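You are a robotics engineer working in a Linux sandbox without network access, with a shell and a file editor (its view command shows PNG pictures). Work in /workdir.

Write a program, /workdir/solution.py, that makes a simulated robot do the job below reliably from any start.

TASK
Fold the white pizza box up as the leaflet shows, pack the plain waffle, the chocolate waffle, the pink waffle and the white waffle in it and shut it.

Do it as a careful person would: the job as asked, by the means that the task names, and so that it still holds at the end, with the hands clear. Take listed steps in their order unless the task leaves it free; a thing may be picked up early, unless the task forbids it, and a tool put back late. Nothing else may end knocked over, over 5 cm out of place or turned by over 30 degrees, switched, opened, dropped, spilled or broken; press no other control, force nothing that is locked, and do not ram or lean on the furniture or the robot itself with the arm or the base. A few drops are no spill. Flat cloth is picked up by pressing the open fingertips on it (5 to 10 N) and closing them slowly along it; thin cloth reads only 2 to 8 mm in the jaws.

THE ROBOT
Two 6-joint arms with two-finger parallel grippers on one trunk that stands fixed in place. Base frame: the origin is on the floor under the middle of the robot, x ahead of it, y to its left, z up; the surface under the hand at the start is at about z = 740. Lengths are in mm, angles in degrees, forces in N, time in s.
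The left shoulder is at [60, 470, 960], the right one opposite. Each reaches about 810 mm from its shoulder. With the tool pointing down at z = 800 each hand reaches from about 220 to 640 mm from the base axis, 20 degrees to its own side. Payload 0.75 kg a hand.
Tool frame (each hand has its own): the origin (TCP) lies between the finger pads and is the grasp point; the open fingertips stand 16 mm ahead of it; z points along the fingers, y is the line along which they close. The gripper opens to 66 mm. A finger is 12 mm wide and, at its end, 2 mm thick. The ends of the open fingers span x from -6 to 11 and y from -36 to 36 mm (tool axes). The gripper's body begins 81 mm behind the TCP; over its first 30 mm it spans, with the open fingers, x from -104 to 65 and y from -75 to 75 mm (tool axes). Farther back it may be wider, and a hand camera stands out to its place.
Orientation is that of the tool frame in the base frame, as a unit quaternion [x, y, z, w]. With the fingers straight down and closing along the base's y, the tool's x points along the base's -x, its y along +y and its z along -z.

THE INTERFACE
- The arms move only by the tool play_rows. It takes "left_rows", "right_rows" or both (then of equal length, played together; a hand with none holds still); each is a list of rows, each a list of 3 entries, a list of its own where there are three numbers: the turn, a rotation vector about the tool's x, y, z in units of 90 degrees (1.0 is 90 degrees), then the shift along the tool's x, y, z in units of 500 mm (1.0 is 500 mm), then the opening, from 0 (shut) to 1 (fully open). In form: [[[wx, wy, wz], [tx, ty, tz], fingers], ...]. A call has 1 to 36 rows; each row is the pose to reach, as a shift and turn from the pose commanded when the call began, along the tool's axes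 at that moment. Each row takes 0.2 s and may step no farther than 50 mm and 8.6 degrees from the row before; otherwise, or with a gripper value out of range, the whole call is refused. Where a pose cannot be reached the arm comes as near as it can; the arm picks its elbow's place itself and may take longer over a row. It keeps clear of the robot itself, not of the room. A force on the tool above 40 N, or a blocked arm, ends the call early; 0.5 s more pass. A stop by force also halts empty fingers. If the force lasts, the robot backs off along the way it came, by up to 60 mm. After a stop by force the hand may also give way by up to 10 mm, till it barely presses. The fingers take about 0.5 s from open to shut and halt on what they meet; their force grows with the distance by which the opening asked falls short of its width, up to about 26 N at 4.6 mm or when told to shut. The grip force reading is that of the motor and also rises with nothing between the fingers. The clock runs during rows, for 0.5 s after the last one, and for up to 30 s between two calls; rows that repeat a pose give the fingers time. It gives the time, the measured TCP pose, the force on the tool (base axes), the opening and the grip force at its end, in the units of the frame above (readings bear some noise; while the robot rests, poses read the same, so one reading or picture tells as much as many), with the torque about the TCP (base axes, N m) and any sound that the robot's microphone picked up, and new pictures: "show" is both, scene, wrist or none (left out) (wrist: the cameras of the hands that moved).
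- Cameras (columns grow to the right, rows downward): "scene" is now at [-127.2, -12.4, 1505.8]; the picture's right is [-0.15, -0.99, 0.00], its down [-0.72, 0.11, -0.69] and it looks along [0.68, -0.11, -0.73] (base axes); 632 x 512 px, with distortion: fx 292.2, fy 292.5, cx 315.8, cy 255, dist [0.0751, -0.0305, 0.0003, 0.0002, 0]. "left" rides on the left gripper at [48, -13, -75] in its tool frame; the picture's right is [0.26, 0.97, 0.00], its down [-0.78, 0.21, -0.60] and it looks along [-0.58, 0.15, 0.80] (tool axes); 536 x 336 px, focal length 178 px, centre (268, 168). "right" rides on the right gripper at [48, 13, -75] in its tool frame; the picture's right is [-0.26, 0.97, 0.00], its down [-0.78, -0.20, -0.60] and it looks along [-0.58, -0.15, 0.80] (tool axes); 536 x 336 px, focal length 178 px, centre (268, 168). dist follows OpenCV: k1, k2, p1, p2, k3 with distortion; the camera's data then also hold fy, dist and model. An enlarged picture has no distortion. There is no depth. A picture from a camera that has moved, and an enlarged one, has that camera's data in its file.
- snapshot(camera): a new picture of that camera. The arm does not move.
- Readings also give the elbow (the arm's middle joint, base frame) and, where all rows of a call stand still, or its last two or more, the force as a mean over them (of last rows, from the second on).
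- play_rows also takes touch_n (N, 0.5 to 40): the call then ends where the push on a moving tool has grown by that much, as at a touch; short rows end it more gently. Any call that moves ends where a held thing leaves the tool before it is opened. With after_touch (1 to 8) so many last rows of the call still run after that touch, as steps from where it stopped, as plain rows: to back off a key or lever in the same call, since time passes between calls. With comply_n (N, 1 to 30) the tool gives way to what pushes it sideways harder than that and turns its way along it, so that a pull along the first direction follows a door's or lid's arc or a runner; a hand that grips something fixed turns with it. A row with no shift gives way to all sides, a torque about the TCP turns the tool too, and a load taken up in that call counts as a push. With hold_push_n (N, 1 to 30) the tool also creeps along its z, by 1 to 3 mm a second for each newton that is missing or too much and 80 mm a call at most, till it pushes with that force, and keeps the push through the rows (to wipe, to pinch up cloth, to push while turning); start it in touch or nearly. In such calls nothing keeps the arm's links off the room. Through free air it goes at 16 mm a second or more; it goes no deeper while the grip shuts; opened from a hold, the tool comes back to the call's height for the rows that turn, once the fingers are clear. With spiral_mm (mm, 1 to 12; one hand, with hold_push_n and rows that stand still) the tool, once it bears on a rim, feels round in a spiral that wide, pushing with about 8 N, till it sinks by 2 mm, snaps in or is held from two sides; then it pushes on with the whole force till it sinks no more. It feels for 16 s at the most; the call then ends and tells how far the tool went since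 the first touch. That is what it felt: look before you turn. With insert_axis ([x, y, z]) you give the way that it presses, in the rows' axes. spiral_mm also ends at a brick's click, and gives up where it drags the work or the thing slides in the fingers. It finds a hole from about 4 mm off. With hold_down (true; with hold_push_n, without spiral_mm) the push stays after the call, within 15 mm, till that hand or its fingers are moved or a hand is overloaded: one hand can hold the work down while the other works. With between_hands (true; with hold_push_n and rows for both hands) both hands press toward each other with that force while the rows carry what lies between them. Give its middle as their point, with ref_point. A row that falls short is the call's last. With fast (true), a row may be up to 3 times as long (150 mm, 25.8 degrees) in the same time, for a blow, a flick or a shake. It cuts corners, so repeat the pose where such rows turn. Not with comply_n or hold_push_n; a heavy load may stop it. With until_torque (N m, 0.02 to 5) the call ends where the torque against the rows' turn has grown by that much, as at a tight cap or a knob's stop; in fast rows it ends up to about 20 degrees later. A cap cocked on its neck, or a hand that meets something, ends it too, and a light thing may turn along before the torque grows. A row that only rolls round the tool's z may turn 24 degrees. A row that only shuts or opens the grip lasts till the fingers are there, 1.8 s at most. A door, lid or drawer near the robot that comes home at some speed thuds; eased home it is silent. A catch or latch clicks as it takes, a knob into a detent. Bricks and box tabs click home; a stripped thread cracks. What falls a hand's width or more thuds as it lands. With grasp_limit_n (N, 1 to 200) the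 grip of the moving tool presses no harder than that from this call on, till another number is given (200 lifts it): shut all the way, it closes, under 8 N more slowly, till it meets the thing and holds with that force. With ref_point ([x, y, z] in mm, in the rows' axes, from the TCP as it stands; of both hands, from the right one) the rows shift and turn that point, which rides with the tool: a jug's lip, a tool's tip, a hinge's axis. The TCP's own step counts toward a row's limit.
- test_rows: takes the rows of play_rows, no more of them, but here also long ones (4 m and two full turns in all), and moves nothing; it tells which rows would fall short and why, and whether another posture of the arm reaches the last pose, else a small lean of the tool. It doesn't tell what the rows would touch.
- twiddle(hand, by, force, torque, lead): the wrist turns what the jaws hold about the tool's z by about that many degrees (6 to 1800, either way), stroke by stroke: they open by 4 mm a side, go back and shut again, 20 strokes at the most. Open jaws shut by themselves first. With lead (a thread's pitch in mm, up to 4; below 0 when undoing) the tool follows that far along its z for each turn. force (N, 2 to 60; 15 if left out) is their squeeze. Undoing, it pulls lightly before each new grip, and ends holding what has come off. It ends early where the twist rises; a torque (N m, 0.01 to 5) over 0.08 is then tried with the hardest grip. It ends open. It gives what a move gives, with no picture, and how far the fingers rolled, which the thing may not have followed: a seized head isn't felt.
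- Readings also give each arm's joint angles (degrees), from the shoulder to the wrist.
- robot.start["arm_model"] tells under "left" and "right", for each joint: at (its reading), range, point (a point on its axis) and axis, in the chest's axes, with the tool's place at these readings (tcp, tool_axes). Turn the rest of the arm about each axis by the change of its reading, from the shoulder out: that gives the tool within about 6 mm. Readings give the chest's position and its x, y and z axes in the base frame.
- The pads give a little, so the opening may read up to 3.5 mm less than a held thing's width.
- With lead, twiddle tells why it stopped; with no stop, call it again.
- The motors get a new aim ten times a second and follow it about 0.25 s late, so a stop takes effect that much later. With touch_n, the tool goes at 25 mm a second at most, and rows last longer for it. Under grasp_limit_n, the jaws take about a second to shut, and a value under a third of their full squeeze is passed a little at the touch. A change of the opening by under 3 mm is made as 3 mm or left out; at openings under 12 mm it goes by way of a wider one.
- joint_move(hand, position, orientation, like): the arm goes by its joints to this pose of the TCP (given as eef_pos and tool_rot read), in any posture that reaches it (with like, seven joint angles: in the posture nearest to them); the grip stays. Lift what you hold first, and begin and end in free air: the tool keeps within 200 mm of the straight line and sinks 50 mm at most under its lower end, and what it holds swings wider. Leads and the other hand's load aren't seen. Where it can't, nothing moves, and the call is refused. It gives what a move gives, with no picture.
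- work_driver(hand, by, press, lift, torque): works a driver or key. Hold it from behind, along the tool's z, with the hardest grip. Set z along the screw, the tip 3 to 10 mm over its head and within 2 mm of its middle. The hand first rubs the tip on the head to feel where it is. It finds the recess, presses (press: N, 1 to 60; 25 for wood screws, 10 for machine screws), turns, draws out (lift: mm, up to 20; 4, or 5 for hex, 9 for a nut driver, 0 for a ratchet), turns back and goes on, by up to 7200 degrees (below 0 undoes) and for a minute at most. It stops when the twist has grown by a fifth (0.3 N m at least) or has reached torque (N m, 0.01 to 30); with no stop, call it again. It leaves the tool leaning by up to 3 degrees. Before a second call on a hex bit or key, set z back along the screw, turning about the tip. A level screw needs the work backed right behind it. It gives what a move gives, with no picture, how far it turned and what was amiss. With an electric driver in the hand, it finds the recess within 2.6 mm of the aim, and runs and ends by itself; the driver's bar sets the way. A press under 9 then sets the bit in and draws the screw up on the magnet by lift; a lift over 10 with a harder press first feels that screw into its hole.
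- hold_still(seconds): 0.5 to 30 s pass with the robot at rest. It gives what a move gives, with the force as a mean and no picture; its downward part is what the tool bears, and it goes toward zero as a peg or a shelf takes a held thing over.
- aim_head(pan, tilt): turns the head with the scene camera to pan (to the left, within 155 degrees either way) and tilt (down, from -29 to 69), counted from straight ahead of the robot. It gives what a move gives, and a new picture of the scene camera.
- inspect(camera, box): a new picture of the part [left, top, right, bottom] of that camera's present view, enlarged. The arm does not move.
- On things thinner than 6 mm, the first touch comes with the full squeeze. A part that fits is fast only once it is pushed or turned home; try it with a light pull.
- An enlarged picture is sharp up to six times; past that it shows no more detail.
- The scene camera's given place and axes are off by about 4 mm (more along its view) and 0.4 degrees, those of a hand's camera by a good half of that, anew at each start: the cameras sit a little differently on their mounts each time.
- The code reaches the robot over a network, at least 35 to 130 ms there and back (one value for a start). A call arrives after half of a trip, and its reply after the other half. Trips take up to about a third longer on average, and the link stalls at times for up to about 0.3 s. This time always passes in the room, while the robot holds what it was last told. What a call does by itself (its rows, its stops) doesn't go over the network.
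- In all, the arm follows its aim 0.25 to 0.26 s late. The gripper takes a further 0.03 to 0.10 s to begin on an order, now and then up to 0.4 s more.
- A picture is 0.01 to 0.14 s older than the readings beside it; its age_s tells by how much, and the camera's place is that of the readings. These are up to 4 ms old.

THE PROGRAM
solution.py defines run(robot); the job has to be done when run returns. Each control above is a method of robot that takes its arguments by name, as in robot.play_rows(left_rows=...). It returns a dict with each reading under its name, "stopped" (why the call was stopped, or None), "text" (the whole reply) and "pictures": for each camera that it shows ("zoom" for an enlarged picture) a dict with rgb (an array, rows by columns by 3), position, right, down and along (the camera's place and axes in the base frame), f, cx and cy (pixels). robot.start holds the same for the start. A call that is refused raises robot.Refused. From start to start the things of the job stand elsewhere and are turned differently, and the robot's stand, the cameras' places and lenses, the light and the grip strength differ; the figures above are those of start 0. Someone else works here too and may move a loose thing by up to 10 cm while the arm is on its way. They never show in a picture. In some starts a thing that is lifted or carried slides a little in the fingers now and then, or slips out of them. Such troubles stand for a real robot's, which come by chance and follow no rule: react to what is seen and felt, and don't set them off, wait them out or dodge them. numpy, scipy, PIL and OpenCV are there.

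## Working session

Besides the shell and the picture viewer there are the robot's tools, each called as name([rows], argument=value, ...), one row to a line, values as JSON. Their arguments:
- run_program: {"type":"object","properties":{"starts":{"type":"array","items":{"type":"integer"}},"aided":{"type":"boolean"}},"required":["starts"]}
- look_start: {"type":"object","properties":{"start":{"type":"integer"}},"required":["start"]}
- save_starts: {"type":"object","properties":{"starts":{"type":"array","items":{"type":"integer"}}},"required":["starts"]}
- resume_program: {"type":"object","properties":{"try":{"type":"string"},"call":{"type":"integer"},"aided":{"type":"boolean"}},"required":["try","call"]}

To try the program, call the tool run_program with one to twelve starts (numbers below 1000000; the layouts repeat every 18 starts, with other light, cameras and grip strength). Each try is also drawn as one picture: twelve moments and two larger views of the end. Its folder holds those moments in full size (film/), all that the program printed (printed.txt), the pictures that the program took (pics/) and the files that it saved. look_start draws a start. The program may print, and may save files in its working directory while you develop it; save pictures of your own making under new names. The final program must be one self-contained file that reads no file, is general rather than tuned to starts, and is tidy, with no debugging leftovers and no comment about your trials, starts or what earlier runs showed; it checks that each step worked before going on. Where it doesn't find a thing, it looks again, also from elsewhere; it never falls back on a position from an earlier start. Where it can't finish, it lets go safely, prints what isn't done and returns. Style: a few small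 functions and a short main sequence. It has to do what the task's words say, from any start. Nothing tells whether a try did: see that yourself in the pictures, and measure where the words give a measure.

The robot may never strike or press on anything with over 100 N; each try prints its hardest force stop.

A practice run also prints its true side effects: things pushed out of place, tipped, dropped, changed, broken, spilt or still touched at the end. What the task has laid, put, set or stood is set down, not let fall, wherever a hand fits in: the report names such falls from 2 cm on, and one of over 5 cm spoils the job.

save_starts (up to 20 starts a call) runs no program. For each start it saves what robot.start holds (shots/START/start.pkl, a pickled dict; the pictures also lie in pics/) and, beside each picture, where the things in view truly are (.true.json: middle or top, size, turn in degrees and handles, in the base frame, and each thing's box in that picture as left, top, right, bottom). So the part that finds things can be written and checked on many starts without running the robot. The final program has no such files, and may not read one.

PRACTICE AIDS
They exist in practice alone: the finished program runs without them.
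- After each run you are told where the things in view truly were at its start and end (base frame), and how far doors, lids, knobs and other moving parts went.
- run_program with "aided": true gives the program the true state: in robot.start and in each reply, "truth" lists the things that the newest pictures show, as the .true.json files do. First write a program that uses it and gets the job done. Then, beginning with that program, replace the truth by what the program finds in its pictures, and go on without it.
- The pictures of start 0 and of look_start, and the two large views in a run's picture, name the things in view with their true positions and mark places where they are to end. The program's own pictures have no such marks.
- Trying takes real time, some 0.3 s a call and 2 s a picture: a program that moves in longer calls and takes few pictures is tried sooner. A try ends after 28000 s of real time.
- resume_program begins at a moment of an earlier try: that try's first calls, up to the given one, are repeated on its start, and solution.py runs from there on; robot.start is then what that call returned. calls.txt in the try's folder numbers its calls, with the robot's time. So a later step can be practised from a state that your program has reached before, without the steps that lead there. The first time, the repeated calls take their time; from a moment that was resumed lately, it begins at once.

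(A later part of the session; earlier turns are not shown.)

```bash
cd /workdir && cat src/01_*.py src/02_*.py src/03_*.py src/04_*.py
```

```text
"""Folds the pizza box as its leaflet shows, packs the four waffles and shuts the lid.

Lengths are in mm, angles in degrees, forces in N. The box frame has its origin on the table under the
middle of the box's floor, x across the box and y from the front wall toward the lid.
"""
import copy
from collections import namedtuple
from contextlib import suppress
from itertools import product

import cv2
import numpy as np
from scipy.ndimage import gaussian_filter, map_coordinates
from scipy.optimize import least_squares
from scipy.spatial.transform import Rotation

TABLE = 740.0
CARD = 3.0
PLATFORM = np.array([180.0, 833.0])    # the front and the top of the robot's own body
X, Y, UP = np.eye(3)


class Trouble(Exception):
    """A step that could not be finished."""


class Slip(Trouble):
    """What lay between the fingers has left them."""


# ---------------------------------------------------------------- geometry

def vec(*values):
    return np.array(values, float)


def unit(v):
    return np.asarray(v, float) / np.linalg.norm(v, axis=-1, keepdims=True)


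def capped(v, most):
    return v * min(1, most / (np.linalg.norm(v) + 1e-9))


def spin(degrees):
    return Rotation.from_rotvec(degrees, degrees=True).as_matrix()


def spin_of(R):
    return Rotation.from_matrix(R).as_rotvec(degrees=True)


def turn(axis, degrees):
    (x, y, z), c, s = axis, np.cos(np.radians(degrees)), np.sin(np.radians(degrees))
    return c * np.eye(3) + s * np.array([[0, -z, y], [z, 0, -x], [-y, x, 0]]) + (1 - c) * np.outer(axis, axis)


def wrap(degrees):
    return (degrees + 180) % 360 - 180


def polar(degrees):
    return np.cos(np.radians(degrees)), np.sin(np.radians(degrees))


def bearing(v):
    return np.degrees(np.arctan2(v[1], v[0]))


def attitude(along, closing):
    """The tool orientation whose fingers point `along` and close as nearly as may be along `closing`."""
    z = unit(along)
    y = unit(closing - np.dot(closing, z) * z)
    return np.column_stack([np.cross(y, z), y, z])


def leaning(toward, lean, roll=0):
    """Fingers leaning from straight down toward a bearing, closing across it but for the roll."""
    return turn(UP, toward) @ turn(Y, 180 - lean) @ turn(UP, roll)


def course_of(table):
    """A table whose first column counts steps, filled in step by step."""
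    table = np.array(table, float)
    return np.column_stack([np.interp(np.arange(table[-1, 0] + 1), table[:, 0], part) for part in table.T[1:]])
# ---------------------------------------------------------------- cameras

class View:
    """A picture with its camera."""

    def __init__(self, picture):
        self.rgb = picture["rgb"]
        self.place = vec(*picture["position"])
        self.axes = np.column_stack([picture[k] for k in ("right", "down", "along")])
        self.focal = vec(picture["f"], picture.get("fy", picture["f"]))
        self.centre = vec(picture["cx"], picture["cy"])
        self.bend = (0, 0) if picture.get("dist") is None else picture["dist"][:2]
        self.size = vec(*self.rgb.shape[1::-1])
        self.light = gaussian_filter(np.log(self.rgb[..., 2] + 15.0), 0.7)
        self.paleness = self.light - 0.6 * gaussian_filter(np.log(self.rgb[..., 0] + 15.0), 0.7)

    def seen_from(self, place, axes):
        other = copy.copy(self)
        other.place, other.axes = place, axes
        return other

    def nudged(self, by):
        return self.seen_from(self.place + by[:3], spin(by[3:]) @ self.axes)

    def pixel(self, points):
        d = (points - self.place) @ self.axes
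        xy = d[..., :2] / np.maximum(d[..., 2:], 1)
        r2 = (xy ** 2).sum(-1, keepdims=True)
        return xy * (1 + self.bend[0] * r2 + self.bend[1] * r2 ** 2) * self.focal + self.centre

    def shows(self, pixels, margin=3):
        return ((pixels > margin) & (pixels < self.size - 1 - margin)).all(-1)

    def from_above(self, xs, ys, z):
        """The picture laid out on the level plane at height z, rows along xs and columns along ys."""
        grid = np.stack(np.broadcast_arrays(xs[:, None], ys[None], z), -1)
        return cv2.remap(self.rgb, self.pixel(grid).astype(np.float32), None, cv2.INTER_LINEAR)

    def normals(self, points, along, outward):
        """Where points of edges lie in the picture, and the way across each edge there."""
        at = self.pixel(points)
        tangent = unit(self.pixel(points + 0.5 * along) - at + 1e-9)
        across = tangent[:, ::-1] * [1, -1]
        side = np.sign(((self.pixel(points + 0.5 * outward) - at) * across).sum(1, keepdims=True))
        return at, across * side

    def edges(self, at, across, reach, image=None):
        """The nearby places where the picture falls from light to dark, and which of them were found."""
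        steps = np.linspace(-reach, reach, 33)
        line = at[:, None] + across[:, None] * steps[:, None]
        image = self.light if image is None else image
        drop = sample(image, line - 0.8 * across[:, None]) - sample(image, line + 0.8 * across[:, None])
        lit = np.exp(sample(self.light, line - 2 * across[:, None]))
        best = (drop * lit ** 1.5).argmax(1)
        each = np.arange(len(at))
        return line[each, best], (drop[each, best] > 0.04) & (best > 0) & (best < 32) & self.shows(at)


def sample(image, pixels):
    return map_coordinates(image, [pixels[..., 1], pixels[..., 0]], order=1, mode="nearest")


def misses(view, points, found, across):
    return ((view.pixel(points) - found) * across).sum(1)


# ---------------------------------------------------------------- the flat blank

HALF_OUTLINE = [(42, -183.5), (44, -186.7), (74, -186.7), (76, -183.5), (101.5, -183.5), (104, -135.5), (104, -129),
                (108, -129), (110, -135.4), (145, -135.4), (155, -115.4), (155, -75.7), (157, -75.7), (157, 75.7),
                (155, 75.7), (155, 113), (145, 133), (110, 133), (102.4, 136), (110, 137), (120, 143), (132, 158),
                (144.5, 182), (144.5, 254), (102.4, 270), (102.4, 277.2), (97.5, 277.2), (86, 317.8)]
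OUTLINE = np.array(HALF_OUTLINE + [(-x, y) for x, y in HALF_OUTLINE[::-1]])
SLOTS = [np.array([(a, -74.7), (a, -70), (b, -70), (b, -74.7)]) for a, b in ((41, 77), (-77, -41))]


def rim(polygon, step=5.0):
    """Points along a polygon's longer edges, with the directions along the edge and out of the polygon."""
    points, along = [], []
    for a, b in zip(polygon, np.roll(polygon, -1, 0)):
        length = np.linalg.norm(b - a)
        for t in np.arange(2.5, length - 2.4, step) if length > 4.5 else ():
            points.append((*(a + (b - a) * t / length), CARD))
            along.append((*(b - a) / length, 0))
    return np.array(points), np.array(along), np.cross(along, UP)


BLANK_RIM = [np.concatenate(part) for part in zip(rim(OUTLINE), *(rim(slot, 3) for slot in SLOTS))]


def placed(pose, points):
    """Box-frame points in the base frame, for a pose (x, y, yaw) of the box."""
    return np.asarray(points, float) @ turn(UP, pose[2]).T + vec(pose[0], pose[1], TABLE)


def rim_at(pose):
    R = turn(UP, pose[2]).T
    return placed(pose, BLANK_RIM[0]), BLANK_RIM[1] @ R, BLANK_RIM[2] @ R


def rough_blank(view):
    """The pose at which the blank's outline best matches a pale patch on the table."""
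    cell = 3.0
    xs, ys = np.arange(-130, 1000, cell), np.arange(-560, 720, cell)
    blue = view.from_above(xs, ys, TABLE + CARD)[..., 2].astype(np.float32)
    middle = blue[(xs > 260) & (xs < 580)][:, (ys > -200) & (ys < 380)]
    card = np.percentile(middle, 85)
    paleness = np.clip((blue / card - 0.72) / 0.2, 0, 1).astype(np.float32)
    best = (-1, None)
    for yaw in range(0, 360, 3):
        shape = np.zeros((240, 240), np.uint8)
        corners = OUTLINE @ turn(UP, yaw)[:2, :2].T / cell + 120
        cv2.fillPoly(shape, [np.round(corners[:, ::-1] * 16).astype(np.int32)], 1, shift=4)
        inside = (shape - cv2.erode(shape, np.ones((9, 9)))).astype(np.float32)
        outside = (cv2.dilate(shape, np.ones((9, 9))) - shape).astype(np.float32)
        score = cv2.matchTemplate(paleness, inside / inside.sum() - outside / outside.sum(), cv2.TM_CCORR)
        row, column = np.unravel_index(score.argmax(), score.shape)
        if score.max() > best[0]:
            best = (score.max(), vec(xs[row + 120], ys[column + 120], yaw))
    return best[1]


def fit_rim(view, pose, reaches):
    """The pose that lays the blank's outline on the picture's edges."""
    for reach in reaches:
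        at, across = view.normals(*rim_at(pose))
        found, ok = view.edges(at, across, reach)
        if ok.any():
            pose = least_squares(lambda p: misses(view, placed(p, BLANK_RIM[0][ok]), found[ok], across[ok]), pose,
                                 loss="cauchy", f_scale=max(0.5, reach / 5)).x
    return pose


# ---------------------------------------------------------------- the arms

FLANGE = np.array([[0, 0, 1.0], [0, 1, 0], [-1, 0, 0]])
STIFFNESS = vec(2.0, 5.5, 4.0, 0.7, 2.7, 0.5) * 1000 * np.radians(1)    # of the joints, N mm per square degree
OPEN = 66.0
FREE = np.zeros(3)


def fingertip(finger=0, width=0.0):
    """The middle of a finger's end in the tool frame; finger is -1 or 1, or 0 for both when shut."""
    return vec(2.5, finger * width / 2, 14.8)


def droop(R):
    """How far the lowest corner of a finger's end lies under that end's middle."""
    return 5 * abs(R[2, 0]) + 1.2 * abs(R[2, 1])


def strides(a, b):
    """How many rows it takes from one pose to another."""
    return int(max(np.linalg.norm(b[0] - a[0]) / 45, np.linalg.norm(spin_of(a[1].T @ b[1])) / 8)) + 1


def between(a, b, t):
    return a[0] + t * (b[0] - a[0]), a[1] @ spin(t * spin_of(a[1].T @ b[1])), b[2]


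class Arm:
    """One arm. Its motors' joint angles give the true pose once `error` is known."""

    def __init__(self, name, start):
        self.name = name
        self.side = 1 if name == "right" else -1
        self.shoulder = vec(60, -470 * self.side, 960)
        self.error = np.zeros(18)    # joint offsets; shift and tilt of the shoulder; shift and turn of the camera
        self.caution = 0    # further room to leave to the robot's body
        self.read(start)
        self.told = self.motor_pose(self.q)
        self.aim = (*self.pose(), self.width, FREE)
        camera, (p, R) = View(start["pictures"][name]), self.told
        self.mount = R.T @ (camera.place - p), R.T @ camera.axes

    def read(self, reply):
        get = lambda key: reply[f"{self.name}_{key}"]
        angles = np.delete(get("joint angles"), 2)
        q = self.motor_joints(vec(*get("eef_pos")), Rotation.from_quat(get("tool_rot")).as_matrix(), angles)
        self.q = angles if q is None else q
        self.force, self.width = vec(*get("ft_force")), min(max(get("gripper_width"), 0), OPEN)

    def motor_pose(self, q):
        upper = turn(UP, self.side * q[0]) @ turn(Y, q[1])
        fore = upper @ turn(Y, q[2] - 90)
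        R = fore @ turn(X, self.side * q[3]) @ turn(Y, q[4]) @ turn(X, self.side * q[5]) @ FLANGE
        return self.shoulder + upper @ vec(60, 0, 300) + 300 * fore[:, 0] + 200 * R[:, 2], R

    def motor_joints(self, p, R, like):
        wrist = p - 200 * R[:, 2] - self.shoulder
        span, upper, fore = np.linalg.norm(wrist), np.hypot(60, 300), 300
        if span > upper + fore - 1:
            return None
        rise = bearing((np.hypot(*wrist[:2]), wrist[2]))
        corner = lambda a, b: np.degrees(np.arccos((a * a + span * span - b * b) / (2 * a * span)))
        lift, pitch = bearing((60, 300)) - rise - corner(upper, fore), corner(fore, upper) - rise
        M = (turn(UP, bearing(wrist)) @ turn(Y, pitch)).T @ R @ FLANGE.T
        bend = np.degrees(np.arccos(np.clip(M[0, 0], -1, 1)))
        twist, roll = self.side * bearing((-M[2, 0], M[1, 0])), self.side * bearing((M[0, 2], M[0, 1]))
        arm = self.side * bearing(wrist), lift, pitch + 90 - lift
        both = vec(*arm, twist, bend, roll), vec(*arm, wrap(twist + 180), -bend, wrap(roll + 180))
        return min(both, key=lambda q: np.abs(q - like)[3:5].sum())

    def pose(self, q=None, error=None):
        """The true pose of the tool at these motor angles."""
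        e = self.error if error is None else error
        p, R = self.motor_pose((self.q if q is None else q) + e[:6])
        tilt = spin(e[9:12])
        return self.shoulder + e[6:9] + tilt @ (p - self.shoulder), tilt @ R

    def joints(self, p, R, like=vec(0, 0, 90, 0, 60, 0)):
        """The motor angles for a true pose, or None where the arm cannot take it."""
        back = spin(self.error[9:12]).T
        q = self.motor_joints(self.shoulder + back @ (p - self.shoulder - self.error[6:9]), back @ R, like)
        if q is None or q[1] > 68 or q[2] < 20 or q[4] > 122 or np.abs(q[[3, 5]]).max() > 168:
            return None
        return q - self.error[:6]

    def camera(self, view, q=None, error=None):
        """A picture of the hand's camera, seen from where that camera truly is."""
        e = self.error if error is None else error
        p, R = self.pose(q, e)
        return view.seen_from(p + R @ (self.mount[0] + e[12:15]), R @ self.mount[1] @ spin(e[15:]))

    def yielding(self, q):
        """How far each joint sags under the arm's weight, and the play that its friction leaves."""
        fore = turn(Y, q[1] + q[2] - 90)
        hand = 1.025 * (fore @ turn(X, q[3]) @ turn(Y, q[4]))[0, 0]
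        elbow = 4.25 * fore[0, 0] + hand
        shoulder = elbow + 7.0 * np.sin(np.radians(q[1] + 11.3))
        return (vec(0, 0.125 * shoulder + 0.042, 0.251 * elbow - 0.572, 0, 0.11 * hand, 0),
                vec(0.122, 0.261 + 0.066 * shoulder, 0.729 - 0.082 * elbow, 0.17, 0.19, 0.156))

    def levers(self, q):
        """How far the fingertips go for a degree of each joint."""
        tips = np.array([p + R @ fingertip() for p, R in map(self.motor_pose, q + np.eye(7, 6) * 0.1)])
        return (tips[:6] - tips[6]) / 0.1

    def bracing(self, q, push):
        """How far beyond these angles the joints have to be asked for the fingertips to give this push."""
        return self.levers(q) @ push / STIFFNESS if push.any() else 0

    def above(self, p, R, height, inward):
        """A place that high over p and at least that far toward the shoulder, where the hand can be turned so."""
        for back in range(inward, 200, 10):
            place = p + height * UP + back * unit((self.shoulder - p) * (0.6, 1, 0))
            q = self.joints(place, R)
            if q is not None and q[2] > 30:
                return place
        raise Trouble(f"the {self.name} arm cannot reach over {p.round()}")

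    def tip(self):
        p, R = self.pose()
        return p + R @ fingertip()

    def lag(self):
        return self.aim[0] + self.aim[1] @ fingertip() - self.tip()

    def lacking(self):
        """The further push that would make up for the fingertips' lag."""
        levers = self.levers(self.q)
        return np.linalg.solve(levers.T @ (levers / STIFFNESS[:, None]), self.lag())

    def orders(self, steps):
        """The poses to ask of the motors for these true poses: each beyond the joints' sag and play."""
        q = self.q
        sag, play = self.yielding(q)
        asked = self.motor_joints(*self.told, q)
        lead = np.clip((asked + sag - q) / play, -1, 1) if asked is not None else 0
        orders = []
        for p, R, width, push in steps:
            before, q = q, self.joints(p, R, q)
            if q is None:
                raise Trouble(f"the {self.name} arm cannot reach {p.round()}")
            sag, play = self.yielding(q)
            q = q + self.bracing(q, push)
            lead = np.clip(lead + (q - before) / 0.12, -1, 1)
            relief = np.interp(-push[2], (8, 20), (1, 0.5))    # pushing down takes the weight off the gears
            orders.append((*self.motor_pose(q - sag + relief * lead * play), width))
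        return orders

    def rows(self, orders):
        p0, R0 = self.told
        return [[(spin_of(R0.T @ R) / 90).tolist(), (R0.T @ (p - p0) / 500).tolist(), width / OPEN] for p, R, width in orders]

    def steps(self, *waypoints, pace=25):
        """Waypoints (place, orientation, opening, push; None keeps it) cut into steps of `pace` mm at the most."""
        steps, last = [], self.aim
        for waypoint in waypoints:
            goal = [old if new is None else new for old, new in zip(last, (*waypoint, None, None, None, None))]
            swing = spin_of(last[1].T @ goal[1])
            count = int(max(np.linalg.norm(goal[0] - last[0]) / pace, np.linalg.norm(swing) / min(5, pace),
                            np.linalg.norm(goal[3] - last[3]) / 8) + 0.999)
            width = last[2] if last[2] > 0 else min(self.width, goal[2])
            for t in np.arange(1, max(count, 1) + 1) / max(count, 1):
                steps.append((last[0] + t * (goal[0] - last[0]), last[1] @ spin(t * swing),
                              float(width + t * (goal[2] - width)), last[3] + t * (goal[3] - last[3])))
            last = goal
        return steps


class Rig:
    """The robot with its two arms and its head."""

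    def __init__(self, robot):
        self.robot = robot
        self.arms = self.left, self.right = Arm("left", robot.start), Arm("right", robot.start)
        self.scene = View(robot.start["pictures"]["scene"])
        self.head_error = np.zeros((2, 3))    # shift and turn of the scene camera, in its own axes
        self.white = np.ones(3)    # the colour of the card in this light
        self.clear = -np.inf    # the y from which the table is free of waffles
        self.ceiling = TABLE    # the height from which hands pass over the card
        self.clicks = 0

    def other(self, arm):
        return self.left if arm is self.right else self.right

    def call(self, control, **arguments):
        try:
            reply = getattr(self.robot, control)(**arguments)
        except self.robot.Refused as refusal:
            raise Trouble(str(refusal)) from None
        for arm in self.arms if "left_eef_pos" in reply else ():
            arm.read(reply)
        self.clicks += reply.get("heard", "").count("click")
        return reply

    def check(self, reply):
        """After a stop the motors hold the arms where they are."""
        if reply["stopped"] or "out of reach" in reply["text"]:
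            for arm in self.arms:
                arm.told, arm.aim = arm.motor_pose(arm.q - arm.yielding(arm.q)[0]), (*arm.pose(), arm.aim[2], FREE)
                arm.caution = min(arm.caution + 4 * ("robot's body" in reply["text"]), 12)
            reason = reply["stopped"] or "a pose is out of reach"
            raise (Slip if "left the tool" in reason else Trouble)(reason)

    def jump(self, arm, p, R):
        """Goes through free air by the joints."""
        q = arm.joints(p, R)
        if q is None:
            raise Trouble(f"the {arm.name} arm cannot reach {p.round()}")
        told = arm.motor_pose(q - arm.yielding(q)[0])
        reply = self.call("joint_move", hand=arm.name, position=told[0].tolist(),
                          orientation=Rotation.from_matrix(told[1]).as_quat().tolist(), like=np.insert(q, 2, 0).tolist())
        arm.told, arm.aim = told, (p, R, arm.aim[2], FREE)
        self.check(reply)

    def play(self, paths, **options):
        """Plays the steps of one arm or both."""
        length = max(map(len, paths.values()))
        paths = {arm: (path + path[-1:] * length)[:length] for arm, path in paths.items()}
        orders = {arm: [(*arm.told, 0)] + arm.orders(path) for arm, path in paths.items()}
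        cuts = [max(strides(*each[k:k + 2]) for each in orders.values()) for k in range(length)]
        ticks = [(k, (n + 1) / count) for k, count in enumerate(cuts) for n in range(count)]
        for first in range(0, len(ticks), 36):
            part = ticks[first:first + 36]
            asked = {arm: [between(*each[k:k + 2], t) for k, t in part] for arm, each in orders.items()}
            reply = self.call("play_rows", **{arm.name + "_rows": arm.rows(each) for arm, each in asked.items()}, **options)
            for arm, path in paths.items():
                arm.told, arm.aim = asked[arm][-1][:2], path[part[-1][0]]
            self.check(reply)

    def move(self, arm, *waypoints, pace=25, **options):
        self.play({arm: arm.steps(*waypoints, pace=pace)}, **options)

    def grip(self, arm, width, force=200):
        """Moves the fingers alone."""
        reply = self.call("play_rows", **{arm.name + "_rows": [[[0, 0, 0], [0, 0, 0], width / OPEN]] * 2}, grasp_limit_n=force)
        arm.aim = (*arm.aim[:2], width, arm.aim[3])
        self.check(reply)

    def glance(self, arm):
        return arm.camera(View(self.call("snapshot", camera=arm.name)["pictures"][arm.name]))

    def face(self, pan, tilt):
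        self.scene = View(self.call("aim_head", pan=pan, tilt=tilt)["pictures"]["scene"])

    def zoom(self, points, margin=8):
        """An enlarged scene picture that holds these points."""
        pixels = self.scene.pixel(np.asarray(points))
        box = np.r_[np.maximum(pixels.min(0) - margin, 0), np.minimum(pixels.max(0) + margin, self.scene.size)]
        view = View(self.call("inspect", camera="scene", box=[int(v) for v in box])["pictures"]["zoom"])
        return view.nudged((self.head_error @ self.scene.axes.T).ravel())
```

```bash
cd /workdir && cat src/05_*.py src/06_*.py
```

```text
# ---------------------------------------------------------------- the box as hinged panels

def mirrored(half):
    return half + [(-x, y) for x, y in half[::-1]]


# name: the panel it hangs on, a point of the crease, the way out from the crease, and the corners on the flat blank
PANELS = {
    "floor": (None, (0, 79), (0, -1), mirrored([(106.5, -79), (106.5, 79)])),
    "front": ("floor", (0, -79), (0, -1), mirrored([(108, -129), (108, -79)])),
    "ledge": ("front", (0, -129), (0, -1), mirrored([(104, -135.5), (104, -129)])),
    "liner": ("ledge", (0, -135.5), (0, -1), mirrored([(101.5, -183.5), (104, -135.5)])),
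    "back": ("floor", (0, 79), (0, 1), mirrored([(107, 79), (107, 129.3)])),
    "lid": ("back", (0, 129.3), (0, 1), mirrored([(102.4, 129.3), (102.4, 277.2)])),
    "flap": ("lid", (0, 277.2), (0, 1), mirrored([(97.5, 277.2), (86, 317.8)])),
}
for hand, s in (("right ", 1), ("left ", -1)):
    for name, parent, crease, outward, corners in (
            ("side", "floor", (106.5, 0), (1, 0), [(106.5, -75.7), (157, -75.7), (157, 75.7), (106.5, 75.7)]),
            ("front ear", hand + "side", (125, -75.7), (0, -1),
             [(110, -75.7), (110, -135.4), (145, -135.4), (155, -115.4), (155, -75.7)]),
            ("back ear", hand + "side", (125, 75.7), (0, 1), [(110, 75.7), (155, 75.7), (155, 113), (145, 133), (110, 133)]),
            ("wing", "lid", (102.4, 218), (1, 0),
             [(102.4, 136), (110, 137), (120, 143), (132, 158), (144.5, 182), (144.5, 254), (102.4, 270)])):
        PANELS[hand + name] = (parent, (s * crease[0], crease[1]), (s * outward[0], outward[1]),
                               [(s * x, y) for x, y in corners[::s]])


class Box:
    """Where the box stands (x, y, yaw) and how far each panel is folded; the floor's fold is its tilt off the table."""

    def __init__(self, pose, **folds):
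        self.pose = vec(*pose)
        self.folds = dict.fromkeys(PANELS, 0.0) | folds

    def frame(self, name="floor"):
        """The turn and shift that take a panel from the flat blank to where it is."""
        if name is None:
            return turn(UP, self.pose[2]), vec(*self.pose[:2], TABLE)
        parent, crease, outward, _ = PANELS[name]
        (R, t), pivot = self.frame(parent), vec(*crease, CARD / 2)
        fold = turn((outward[1], -outward[0], 0), self.folds[name])
        return R @ fold, t + R @ (pivot - fold @ pivot)

    def point(self, points, name="floor"):
        R, t = self.frame(name)
        return np.asarray(points, float) @ R.T + t

    def way(self, direction, name="floor"):
        return self.frame(name)[0] @ direction

    def crease(self, name, along=0):
        """A point of a panel's crease, the way out along the unfolded panel, and the way that it folds."""
        parent, at, outward, _ = PANELS[name]
        out, up = self.way(vec(*outward, 0), parent), self.way(UP, parent)
        return self.point((*at, CARD / 2), parent) + along * np.cross(out, up), out, up

    def rims(self):
        return np.concatenate([self.point(RIMS[name][0][::3], name) for name in PANELS])

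    def folded(self, **folds):
        return Box(self.pose, **self.folds | folds)

    def on_lid(self):
        """The box tipped back until its lid lies flat."""
        return self.folded(floor=self.folds["back"], lid=0)

    def rests(self):
        """The ways that the box may lie."""
        return [self.folded(floor=0)] + [self.on_lid()] * int(15 < self.folds["back"] < 60)

    def changed(self, names, by):
        """The box shifted and turned by the first three numbers, the named panels folded on by the others."""
        return Box(self.pose + by[:3], **self.folds | {name: self.folds[name] + d for name, d in zip(names, by[3:])})

    def pale(self, eye, rays):
        """Which rays from the eye end on a face of the card, not on a cut edge, in a slot or beside the box."""
        nearest, pale = np.full(len(rays), np.inf), np.zeros(len(rays), bool)
        for name, (normals, bounds, covered) in SOLIDS.items():
            R, t = self.frame(name)
            start, ways = R.T @ (eye - t), rays @ R
            rate = ways @ normals.T + 1e-12
            meet = (bounds - normals @ start) / rate
            entry = np.where(rate < 0, meet, -np.inf)
            depth = entry.max(1)
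            hit = (depth < np.where(rate > 0, meet, np.inf).min(1)) & (depth < nearest) & (depth > 0)
            x, y, _ = (start + depth[:, None] * ways).T
            slot = (name == "floor") & (np.abs(np.abs(x) - 59) < 18) & (np.abs(y + 72.35) < 2.35)
            nearest[hit], pale[hit] = depth[hit], (covered[entry.argmax(1)] & ~slot)[hit]
        return pale


def solid(name):
    """The planes that bound a panel, and which of them are covered with paper."""
    corners = np.array(PANELS[name][3], float)
    sides = np.roll(corners, -1, 0) - corners
    outward = unit(sides[:, ::-1] * (1, -1))
    joined = [any(cv2.pointPolygonTest(np.float32(other[3]), tuple(point), False) > 0 for other in PANELS.values())
              for point in corners + sides / 2 + outward]
    return (np.vstack([np.column_stack([outward, np.zeros(len(corners))]), UP, -UP]),
            np.r_[(outward * corners).sum(1), CARD, 0], np.array(joined + [True, True]))


def both_rims(name):
    """Points on the rims of both faces of a panel, and the directions along the rims."""
    parts = [rim(np.array(PANELS[name][3], float))] + [rim(slot, 3) for slot in SLOTS if name == "floor"]
    points, along, _ = map(np.concatenate, zip(*parts))
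    return np.vstack([points, points - CARD * UP]), np.vstack([along, along])


SOLIDS = {name: solid(name) for name in PANELS}
RIMS = {name: both_rims(name) for name in PANELS}


def outline(view, box, names=PANELS):
    """The rim points where pale card should end in the picture: panel by panel, and their pixels and ways out."""
    owner = np.concatenate([[name] * len(RIMS[name][0]) for name in names])
    flat = np.concatenate([RIMS[name][0] for name in names])
    points = np.concatenate([box.point(RIMS[name][0], name) for name in names])
    along = np.concatenate([RIMS[name][1] @ box.frame(name)[0].T for name in names])
    rays = points - view.place
    aside = np.cross(along, unit(rays))
    before, beyond = (box.pale(view.place, rays + step * unit(aside)) for step in (-0.4, 0.4))
    at, across = view.normals(points, along, np.where(before[:, None], aside, -aside))
    past_robot = view.place[0] + rays[:, 0] / rays[:, 2] * (PLATFORM[1] - view.place[2]) > PLATFORM[0] + 8
    keep = (before != beyond) & view.shows(at) & (np.linalg.norm(aside, axis=1) > 0.3) & past_robot
    return owner[keep], flat[keep], at[keep], across[keep]


def contrast(view, at, across, span=1.5):
    fall = sample(view.paleness, at - span * across) - sample(view.paleness, at + span * across)
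    return np.clip(fall / 0.2, 0, 1)


def placed_on(box, owner, flat):
    points = np.empty_like(flat)
    for name in set(owner):
        points[owner == name] = box.point(flat[owner == name], name)
    return points


def riders(name):
    """A panel and all that hang on it."""
    return [name] + [far for near, panel in PANELS.items() if panel[0] == name for far in riders(near)]


def scan_folds(view, box, guesses, inertia=0):
    """The guess at some folds, the first of them nearest the floor, under which their edges are best seen."""
    def support(guess):
        _, _, at, across = outline(view, box.folded(**guess), riders(next(iter(guess))))
        return (contrast(view, at, across) - 0.3).sum() - inertia * sum(abs(guess[name] - box.folds[name]) for name in guess)
    return max(guesses, key=support)


def scan_pose(view, box, shift, yaw):
    """The pose within these bounds at which the box's edges are best seen."""
    owner, flat, at, across = outline(view, box)
    points = (placed_on(box, owner, flat) - (*box.pose[:2], 0))[::3]
    shifts = np.array([(x, y, 0) for x, y in product(np.arange(-shift, shift + 1, 4.0), repeat=2)])

    def support(by):
        moved = points @ turn(UP, by).T + (*box.pose[:2], 0) + shifts[:, None]
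        scores = contrast(view, view.pixel(moved), across[::3] @ turn(UP, by)[:2, :2], 3.5).sum(1)
        return scores.max(), (*shifts[scores.argmax(), :2], by)
    return box.pose + max(map(support, np.arange(-yaw, yaw + 0.1, 1.5)))[1]


def fit_box(view, box, names, reaches):
    """The box that best lies on the picture's edges if these panels may move, and the share of its edges seen there."""
    guess = box
    for reach in reaches:
        owner, flat, at, across = outline(view, box)
        found, ok = view.edges(at, across, reach, view.paleness)
        if ok.sum() < 20:
            return box, 0
        so_far = np.array([box.folds[name] - guess.folds[name] for name in names])

        def residuals(by):
            points = placed_on(box.changed(names, by), owner[ok], flat[ok])
            return np.r_[misses(view, points, found[ok], across[ok]), (by[3:] + so_far) / 6]
        fit = least_squares(residuals, np.zeros(3 + len(names)), loss="soft_l1" if reach > 3 else "cauchy", f_scale=0.6,
                            max_nfev=8)
        box = box.changed(names, fit.x)
    return box, (np.abs(fit.fun[:ok.sum()]) < 1.2).sum() / len(at)


def recognised(view, box, guesses, shift, yaw):
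    """The box as the picture shows it, within these bounds of its last pose, and the share of its edges that agree."""
    seen, _ = fit_box(view, Box(scan_pose(view, box, shift, yaw), **box.folds), (), (5, 3))
    if box.folds["floor"]:
        seen.folds |= scan_folds(view, seen, [{"floor": angle, "back": angle} for angle in range(16, 60, 2)])
    if guesses:
        seen.folds |= scan_folds(view, seen, guesses)
    bent = [name for name, (parent, *_) in PANELS.items()
            if name != "ledge" and (abs(seen.folds[name]) > 3 or seen.folds.get(parent, 0) > 20)]
    for name in bent:
        span = 30 if "ear" in name and seen.folds[name] < 30 else 15
        seen.folds |= scan_folds(view, seen, [{name: seen.folds[name] + by} for by in range(-span, span + 1, 3)], 0.15)
    return fit_box(view, seen, bent, (2.5, 2))


def sighting(rig, box, guesses, shift, yaw):
    view = rig.zoom(np.vstack([rest.rims() for rest in box.rests()]), 12 + shift / 2)
    return max((recognised(view, rest, guesses, shift, yaw) for rest in box.rests()), key=lambda seen: seen[1])


def look(rig, box, guesses=()):
    """Brings the box up to date from a picture; the guesses are for panels that have just been moved."""
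    park(rig)
    seen, share = sighting(rig, box, guesses, 16, 6)
    for viewpoint in VIEWPOINTS:
        if share < 0.6:
            rig.face(*viewpoint)
            seen, share = sighting(rig, sighting(rig, box, guesses, 140, 36)[0], guesses, 8, 3)
    if share < 0.6:
        raise Trouble("the box cannot be made out")
    box.pose, box.folds = seen.pose, seen.folds
    rig.ceiling = max(rest.rims()[:, 2].max() for rest in box.rests()) + 25


# ---------------------------------------------------------------- measuring the robot against the blank

VIEWPOINTS = [(0.0, 55.0), (-18.0, 48.0), (18.0, 62.0)]
SIGHTS = [(-110, 120, 10, 0, 0), (110, 110, 25, 20, 45), (0, 150, 15, -30, -50),
          (-60, 100, 30, 35, -80), (70, 100, 25, -35, 80), (20, 130, 5, 0, 20)]
LIKELY_ERROR = np.r_[[3.0] * 6, [8.0] * 3, [0.4] * 3, [2.5] * 3, [0.3] * 3]


def park(rig):
    for arm in rig.arms:
        place = vec(290, -400 * arm.side, 1010)
        if np.linalg.norm(arm.aim[0] - place) > 1:
            rig.jump(arm, place, leaning(15 * arm.side, 10))


def fingers_in(view):
    """Where the dark fingers hide the picture of a hand's camera."""
    dark = (cv2.GaussianBlur(view.rgb, (0, 0), 1).max(2) < 0.42 * np.percentile(view.rgb, 90)).astype(np.uint8)
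    dark[:100] = 0
    return cv2.dilate(cv2.morphologyEx(dark, cv2.MORPH_OPEN, np.ones((7, 7))), np.ones((13, 13)))


def sighted_rim(view, pose, span):
    """The blank's edges as found by a camera that may be turned by `span` from its given axes."""
    edge, hidden = rim_at(pose), fingers_in(view)
    at, across = view.normals(*edge)
    near = view.shows(at, -20)
    rays = (edge[0][near] - view.place) @ view.axes
    grid = np.stack(np.meshgrid(*[np.arange(-span, span + 0.1)] * 3), -1).reshape(-1, 3)
    turned = rays @ spin(grid)
    at = turned[..., :2] / np.maximum(turned[..., 2:], 1) * view.focal + view.centre
    light = gaussian_filter(view.light, 1.3)
    drop = np.clip(sample(light, at - 2.5 * across[near]) - sample(light, at + 2.5 * across[near]), -0.3, 0.3)
    nudge = np.r_[0, 0, 0, view.axes @ grid[(drop * view.shows(at) * (sample(hidden, at) == 0)).sum(1).argmax()]]
    for reach in (7, 4, 2.5, 2):
        at, across = view.nudged(nudge).normals(*edge)
        found, ok = view.edges(at, across, reach)
        ok &= sample(hidden, at) == 0
        seen = edge[0][ok], found[ok], across[ok]
        fit = least_squares(lambda n: np.r_[misses(view.nudged(n), *seen), n * ([0.03] * 3 + [0.1] * 3)], nudge,
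                            loss="cauchy", f_scale=max(0.4, reach / 5))
        nudge = fit.x
    return seen, (np.abs(fit.fun) < 0.8).sum()


def fit_arm(arm, sights):
    """Sets the arm's error to what best explains its pictures; gives the share of edge points that agree."""
    def residuals(error):
        return np.concatenate([misses(arm.camera(view, q, error), *seen) for view, q, seen in sights]
                              + [0.5 * error / LIKELY_ERROR])
    for scale in (3, 0.5):
        fit = least_squares(residuals, arm.error, loss="cauchy", f_scale=scale, x_scale=LIKELY_ERROR)
        arm.error = fit.x
    return np.mean(np.abs(fit.fun) < 0.8)


def calibrate(rig, arm, pose):
    """Shows the blank to the hand's camera from several sides; tells whether one error of the arm explains it all."""
    middle, sights, agreement = placed(pose, (0, 66, 0)), [], 0
    for aside, height, lean, swing, roll in SIGHTS:
        p = vec(middle[0] - 70, middle[1] + aside - 40 * arm.side, TABLE + height)
        R = leaning(bearing(p - arm.shoulder) + swing, lean, roll)
        while arm.joints(p, R) is None or arm.joints(p, R)[2] < 50:
            p[:2] += 20 * unit(arm.shoulder - p)[:2]
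        rig.jump(arm, p, R)
        rig.call("hold_still", seconds=0.5)
        view = rig.glance(arm)
        seen, count = sighted_rim(view, pose, 7 if len(sights) < 2 else 3)
        if count > 60:
            sights.append((view, arm.q, seen))
            agreement = fit_arm(arm, sights)
    return len(sights) >= 4 and agreement > 0.7


def fit_head(view, pose):
    """The blank's pose and the camera's nudge that best explain a picture, and the share of the outline that agrees."""
    best = np.r_[pose, np.zeros(6)]
    for reach in (5, 3, 2):
        at, across = view.nudged(best[3:]).normals(*rim_at(best[:3]))
        found, ok = view.edges(at, across, reach)
        fit = least_squares(lambda v: np.r_[misses(view.nudged(v[3:]), placed(v[:3], BLANK_RIM[0][ok]), found[ok], across[ok]),
                                            v[3:] * ([0.25] * 3 + [3] * 3)], best, loss="cauchy", f_scale=reach / 5)
        best = fit.x
    return best[:3], best[3:], (np.abs(fit.fun[:-6]) < 1.2).sum() / len(at)


def survey(rig):
    """Finds the flat blank, and corrects the scene camera by the blank's known size."""
    for viewpoint in VIEWPOINTS:
        rig.face(*viewpoint)
        pose = fit_rim(rig.scene, rough_blank(rig.scene), (3, 2))
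        view = rig.zoom(rim_at(pose)[0])
        pose, nudge, share = fit_head(view, fit_rim(view, pose, (8, 4, 2)))
        if share > 0.6:
            rig.head_error = nudge.reshape(2, 3) @ rig.scene.axes
            return Box(pose)
    raise Trouble("the flat box cannot be found")


def set_up(rig):
    """Finds the box and measures both arms against it, again if it was moved meanwhile."""
    park(rig)
    box = survey(rig)
    rig.white = np.median(rig.scene.from_above(*(c + np.arange(-40.0, 40) for c in box.pose[:2]), TABLE + CARD), (0, 1))
    look(rig, box)
    for arm in rig.arms:
        for _ in range(3):
            before, arm.error = box.pose, np.zeros(18)
            explained = calibrate(rig, arm, before)
            look(rig, box)
            if explained and np.abs(box.pose - before).max() < 1.5:
                break
        else:
            raise Trouble(f"the {arm.name} arm cannot be measured")
    return box
```

```bash
cd /workdir && cat src/07_*.py src/08_*.py
```

```text
# ---------------------------------------------------------------- choosing how a hand comes at its work

HAND = np.array([(0, 52, -97, 24), (0, -52, -97, 24), (0, 0, -105, 38), (-72, 0, -100, 34),
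                 (46, 0, -92, 22), (-30, 0, -140, 40), (0, 0, -150, 40), (0, 0, -200, 42)], float)
SLANTS = [vec(x, y, 1) for x, y in product(np.tan(np.radians(np.arange(-44, 45, 11))), repeat=2) if np.hypot(x, y) < 1.1]


def bulk(arm, q, p, R, width=0, push=None):
    """The hand and the forearm as balls (x, y, z, radius)."""
    upper = turn(UP, arm.side * q[0]) @ turn(Y, q[1])
    elbow, wrist = arm.shoulder + upper @ vec(60, 0, 300), p - 200 * R[:, 2]
    hand = np.vstack([HAND, (0, width / 2, -55, 28), (0, -width / 2, -55, 28)])
    forearm = [(*(wrist + t * (elbow - wrist)), 40) for t in (0.2, 0.4, 0.6)]
    return np.vstack([np.column_stack([p + hand[:, :3] @ R.T, hand[:, 3]]), forearm])


def bulk_along(arm, poses):
    return np.vstack([bulk(arm, arm.joints(*pose[:2]), *pose[:2]) for pose in poses])


def gap(balls, others):
    return (np.linalg.norm(balls[:, None, :3] - others[:, :3], axis=2) - balls[:, 3:] - others[:, 3]).min()


def awkwardness(arm, poses, card=None, other=None, room=18):
    """How hard the poses are on the arm, and how near they bring it to the robot, the table, the card and the other arm."""
    joints = [arm.joints(p, R) for p, R, *_ in poses]
    if any(q is None for q in joints):
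        return np.inf
    low, high = np.min(joints, 0), np.abs(joints).max(0)
    balls = np.vstack([bulk(arm, q, *pose[:2]) for pose, q in zip(poses, joints)])
    asked = np.vstack([bulk(arm, q, *arm.motor_pose(q), *pose[2:]) for pose, q in zip(poses, joints)])
    spare = (np.linalg.norm(np.maximum(asked[:, [0, 2]] - PLATFORM, 0), axis=1) - asked[:, 3]).min() - room - arm.caution
    height = balls[:, 2] - balls[:, 3] - TABLE
    wanting = [3 * (22 - low[4]), 62 - low[2], high[5] - 130, high[3] - 90, high[4] - 105,
               -4 * spare, -20 * (spare + 8), 4 * (15 - height.min())]
    if card is not None:
        offsets = (balls[:, None, :3] - card) ** 2
        astray = offsets[..., :2].sum(2).min(1) > 60 ** 2    # beside the box other things may lie
        wanting += [3 * (8 - (np.sqrt(offsets.sum(2).min(1)) - balls[:, 3]).min()), 3 * (40 - height[astray].min(initial=40))]
    if other is not None:
        wanting.append(2 * (35 - gap(balls, other)))
    return np.maximum(wanting, 0).sum()


def cheapest(options):
    """Of options (cost, ...), the one that costs least."""
    return min(options, key=lambda option: option[0])


def feasible(option):
    if option[0] > 200:
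        raise Trouble("there is no way for the hand to get there")
    return option[1:]


def easiest(choices, cost):
    return feasible(cheapest((cost(*choice), *choice) for choice in choices))


def tip_at(point, R):
    """The pose with the shut fingertips at a point, or as low as they come over the card there."""
    return vec(*point[:2], max(point[2], TABLE + CARD + droop(R))) - R @ fingertip(), R


def approach(arm, box, points, behind=None, other=None, room=18):
    """The cost and the poses of the shut hand along points, leaning by the vectors `behind` (degrees) if it can."""
    card, each = box.rims(), np.arange(len(points))
    keys = np.unique(np.linspace(0, each[-1], 4).round().astype(int))

    def cost(k, slant, closing):
        upright = 0.25 * np.degrees(np.arccos(unit(slant)[2]))
        back = 0 if behind is None else sum(max(0, np.linalg.norm(b) - np.degrees(np.arctan(slant @ unit(b))))
                                           for b in behind[k] if b.any())
        return upright + back + awkwardness(arm, [tip_at(points[k], attitude(-slant, closing))], card, other, room)

    def course(closing):
        chosen = np.array([min(SLANTS, key=lambda slant: cost(k, slant, closing)) for k in keys])
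        slants = np.column_stack([np.interp(each, keys, part) for part in chosen.T])
        return (max(cost(k, slants[k], closing) for k in each),
                [tip_at(point, attitude(-slant, closing)) for point, slant in zip(points, slants)])
    return cheapest(course(box.way(d, None)) for d in (X, -X, Y, -Y))


def pin(arm, box, points, other):
    """The cost and the pose of pressing shut fingertips on one of these points, out of the other arm's way."""
    options = [approach(arm, box, [point], other=other, room=36) for point in points]
    return cheapest((cost + 3 * k, poses[0]) for k, (cost, poses) in enumerate(options))


# ---------------------------------------------------------------- basic moves

NEAR, FAR = 435, 385    # how far ahead the box stands for work on its near and on its far half
PACKING = (370, -62)


def come_down(rig, arm, p, R, width, height=65):
    """Brings the hand from its own side over a pose and lowers it there, the last millimetres slowly."""
    height = max(height, rig.ceiling - p[2])
    rig.jump(arm, arm.above(p, R, height + 55, 60), R)
    rig.move(arm, (arm.above(p, R, height, 0), R, width), (), (p + 8 * UP,), pace=14)
    rig.move(arm, (p + UP,), (p,), pace=3)


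def rise(rig, arm):
    p, R, *_ = arm.aim
    height = max(65, rig.ceiling - p[2])
    rig.move(arm, (None, None, None, FREE), (p + 5 * UP,), (arm.above(p, R, 65, 0),), (arm.above(p, R, height, 0),),
             (arm.above(p, R, height + 40, 50),), pace=20)


def press(rig, arm, force):
    """Pushes down with about this force; the joints' friction adds a few newtons to the reading."""
    push = max(0.5 * force, -arm.aim[3][2])
    for _ in range(3):
        rig.move(arm, (None, None, None, -push * UP), (), pace=2)
        missing = force + 4 - arm.force[2]
        if abs(missing) < 3:
            break
        push = np.clip(push + 0.8 * missing, 0.2 * force, 1.4 * force)


def carry(rig, paths, most=6):
    """Leads the hands through steps against a springy load, pushing harder where they lag; backs out of a jam."""
    extra = dict.fromkeys(paths, FREE)
    for first in range(1, max(map(len, paths.values())) + 3, 3):
        part = {arm: [path[min(k, len(path) - 1)] for k in range(first, first + 3)] for arm, path in paths.items()}
        part = {arm: [(p, R, width, push + extra[arm]) for p, R, width, push in part[arm]] for arm in paths}
        try:
            rig.play({arm: arm.steps(*part[arm], pace=12) for arm in paths})
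            if max(np.hypot(*arm.force[:2]) for arm in paths) > 21:
                raise Trouble("the card has jammed")
        except Slip:
            rig.play({arm: arm.steps(part[arm][-1] if arm in paths else arm.aim, pace=12) for arm in rig.arms})
        except Trouble:
            rig.play({arm: arm.steps(*[(*step[:3], FREE) for step in path[:first][::-1]], pace=12) for arm, path in paths.items()})
            raise
        for arm in paths:
            extra[arm] = capped(extra[arm] + 0.6 * arm.lacking(), most)


def let_go(rig):
    """Takes the hands off the work, back along their fingers, and parks them."""
    for arm in sorted(rig.arms, key=lambda arm: -arm.width):
        p, R = arm.pose()
        if p[2] < TABLE + 200:
            with suppress(Trouble):
                rig.move(arm, (p, R, None, FREE))
                for width in (min(arm.width + 14, OPEN), OPEN) if arm.width > 1 else ():
                    rig.grip(arm, width)
            with suppress(Trouble):
                rig.move(arm, (p - 30 * R[:, 2], R), pace=10)
            with suppress(Trouble):
                rise(rig, arm)
    with suppress(Trouble):
        park(rig)


def achieve(rig, box, goal, done, act, guesses=(), tries=4):
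    """Acts and looks until the goal is seen to be met; `act` is told how often it has been tried."""
    for tried in range(tries):
        if done():
            return
        try:
            act(tried)
        except Trouble:
            let_go(rig)
        look(rig, box, guesses)
    if not done():
        raise Trouble(f"could not {goal}")


def standing(box):
    return [name for name in ("left side", "right side", "front") if box.folds[name] > 66]


def tow(rig, box, goal):
    """Takes a standing wall between the fingers and draws the box by it to a goal (x, y, yaw, tilt of the floor)."""
    change = vec(*(goal[:2] - box.pose[:2]), wrap(goal[2] - box.pose[2]), goal[3] - box.folds["floor"])
    count = int(max(np.abs(change * (1, 1, 2.5, 4)).max() / 10, 1)) + 1
    stages = [box.changed(["floor"], change * t) for t in np.linspace(0, 1, count)]

    def poses(name, along, aside, finger, stages):
        for stage in stages:
            crease, out, up = stage.crease(name, along)
            yield crease + 36 * up - 3 * (name == "front") * out, turn(out, aside) @ attitude(-up, finger * out)

    def cost(arm, name, along, aside, finger):
        first, *others, last = poses(name, along, aside, finger, stages[:-1:5] + stages[-1:])
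        return (awkwardness(arm, [(*first, 46), *others, (*last, 32)]) + 0.3 * abs(aside) + 0.2 * abs(along)
                + 3 * min(box.folds[name] - 85, 0) + 2 * abs(change[3]) * (name != "front"))
    arm, *stance = easiest(product(rig.arms, standing(box), (0, 30, -30), range(-40, 41, 10), (-1, 1)), cost)
    path, (_, out, up) = list(poses(*stance, stages)), box.crease(stance[0])
    over = path[0][0] + 42 * polar(box.folds[stance[0]])[0] * out
    come_down(rig, arm, over + 35 * up, path[0][1], 38, 30)
    rig.move(arm, (over,), (), pace=6)
    rig.move(arm, (*path[0], 0), (), (), (), grasp_limit_n=200)
    if not 0.8 < arm.width < 12:
        raise Trouble("the wall is not between the fingers")
    try:
        rig.move(arm, *path, (), pace=10)
    finally:
        p, R = arm.pose()
        box.pose = stages[np.argmin([np.linalg.norm(p - at) + np.linalg.norm(spin_of(R.T @ S)) for at, S in path])].pose
    rig.grip(arm, 32)
    rig.move(arm, (path[-1][0] + 35 * stages[-1].way(UP),), pace=10)
    rise(rig, arm)


def bring(rig, box, goal, tries=4):
    def there():
        return np.all(np.abs(vec(*(goal[:2] - box.pose[:2]), wrap(goal[2] - box.pose[2]), goal[3] - box.folds["floor"])) < (18, 18, 6, 10))
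    achieve(rig, box, "move the box", lambda: there() or not standing(box), lambda _: tow(rig, box, goal), tries=tries)


def lid_is_left(box):
    return box.way(Y)[1] > 0


def to_station(rig, box, name):
    """Brings the box to where the arms can best work on a panel, with all the card clear of the waffles."""
    far = name == "flap" or name.startswith("right" if lid_is_left(box) else "left")
    ahead = FAR if far else NEAR - 15 * (name == "liner")
    if not lid_is_left(box):
        pose = ahead, max(120, rig.clear + 318), 180
    elif box.folds["front"] > 80:
        pose = ahead, max(PACKING[1], rig.clear + 95), 0
    else:
        pose = ahead - 30, max(20, rig.clear + 197), 0
    with suppress(Trouble):
        bring(rig, box, vec(*pose, box.rests()[-1].folds["floor"]), 2)
```

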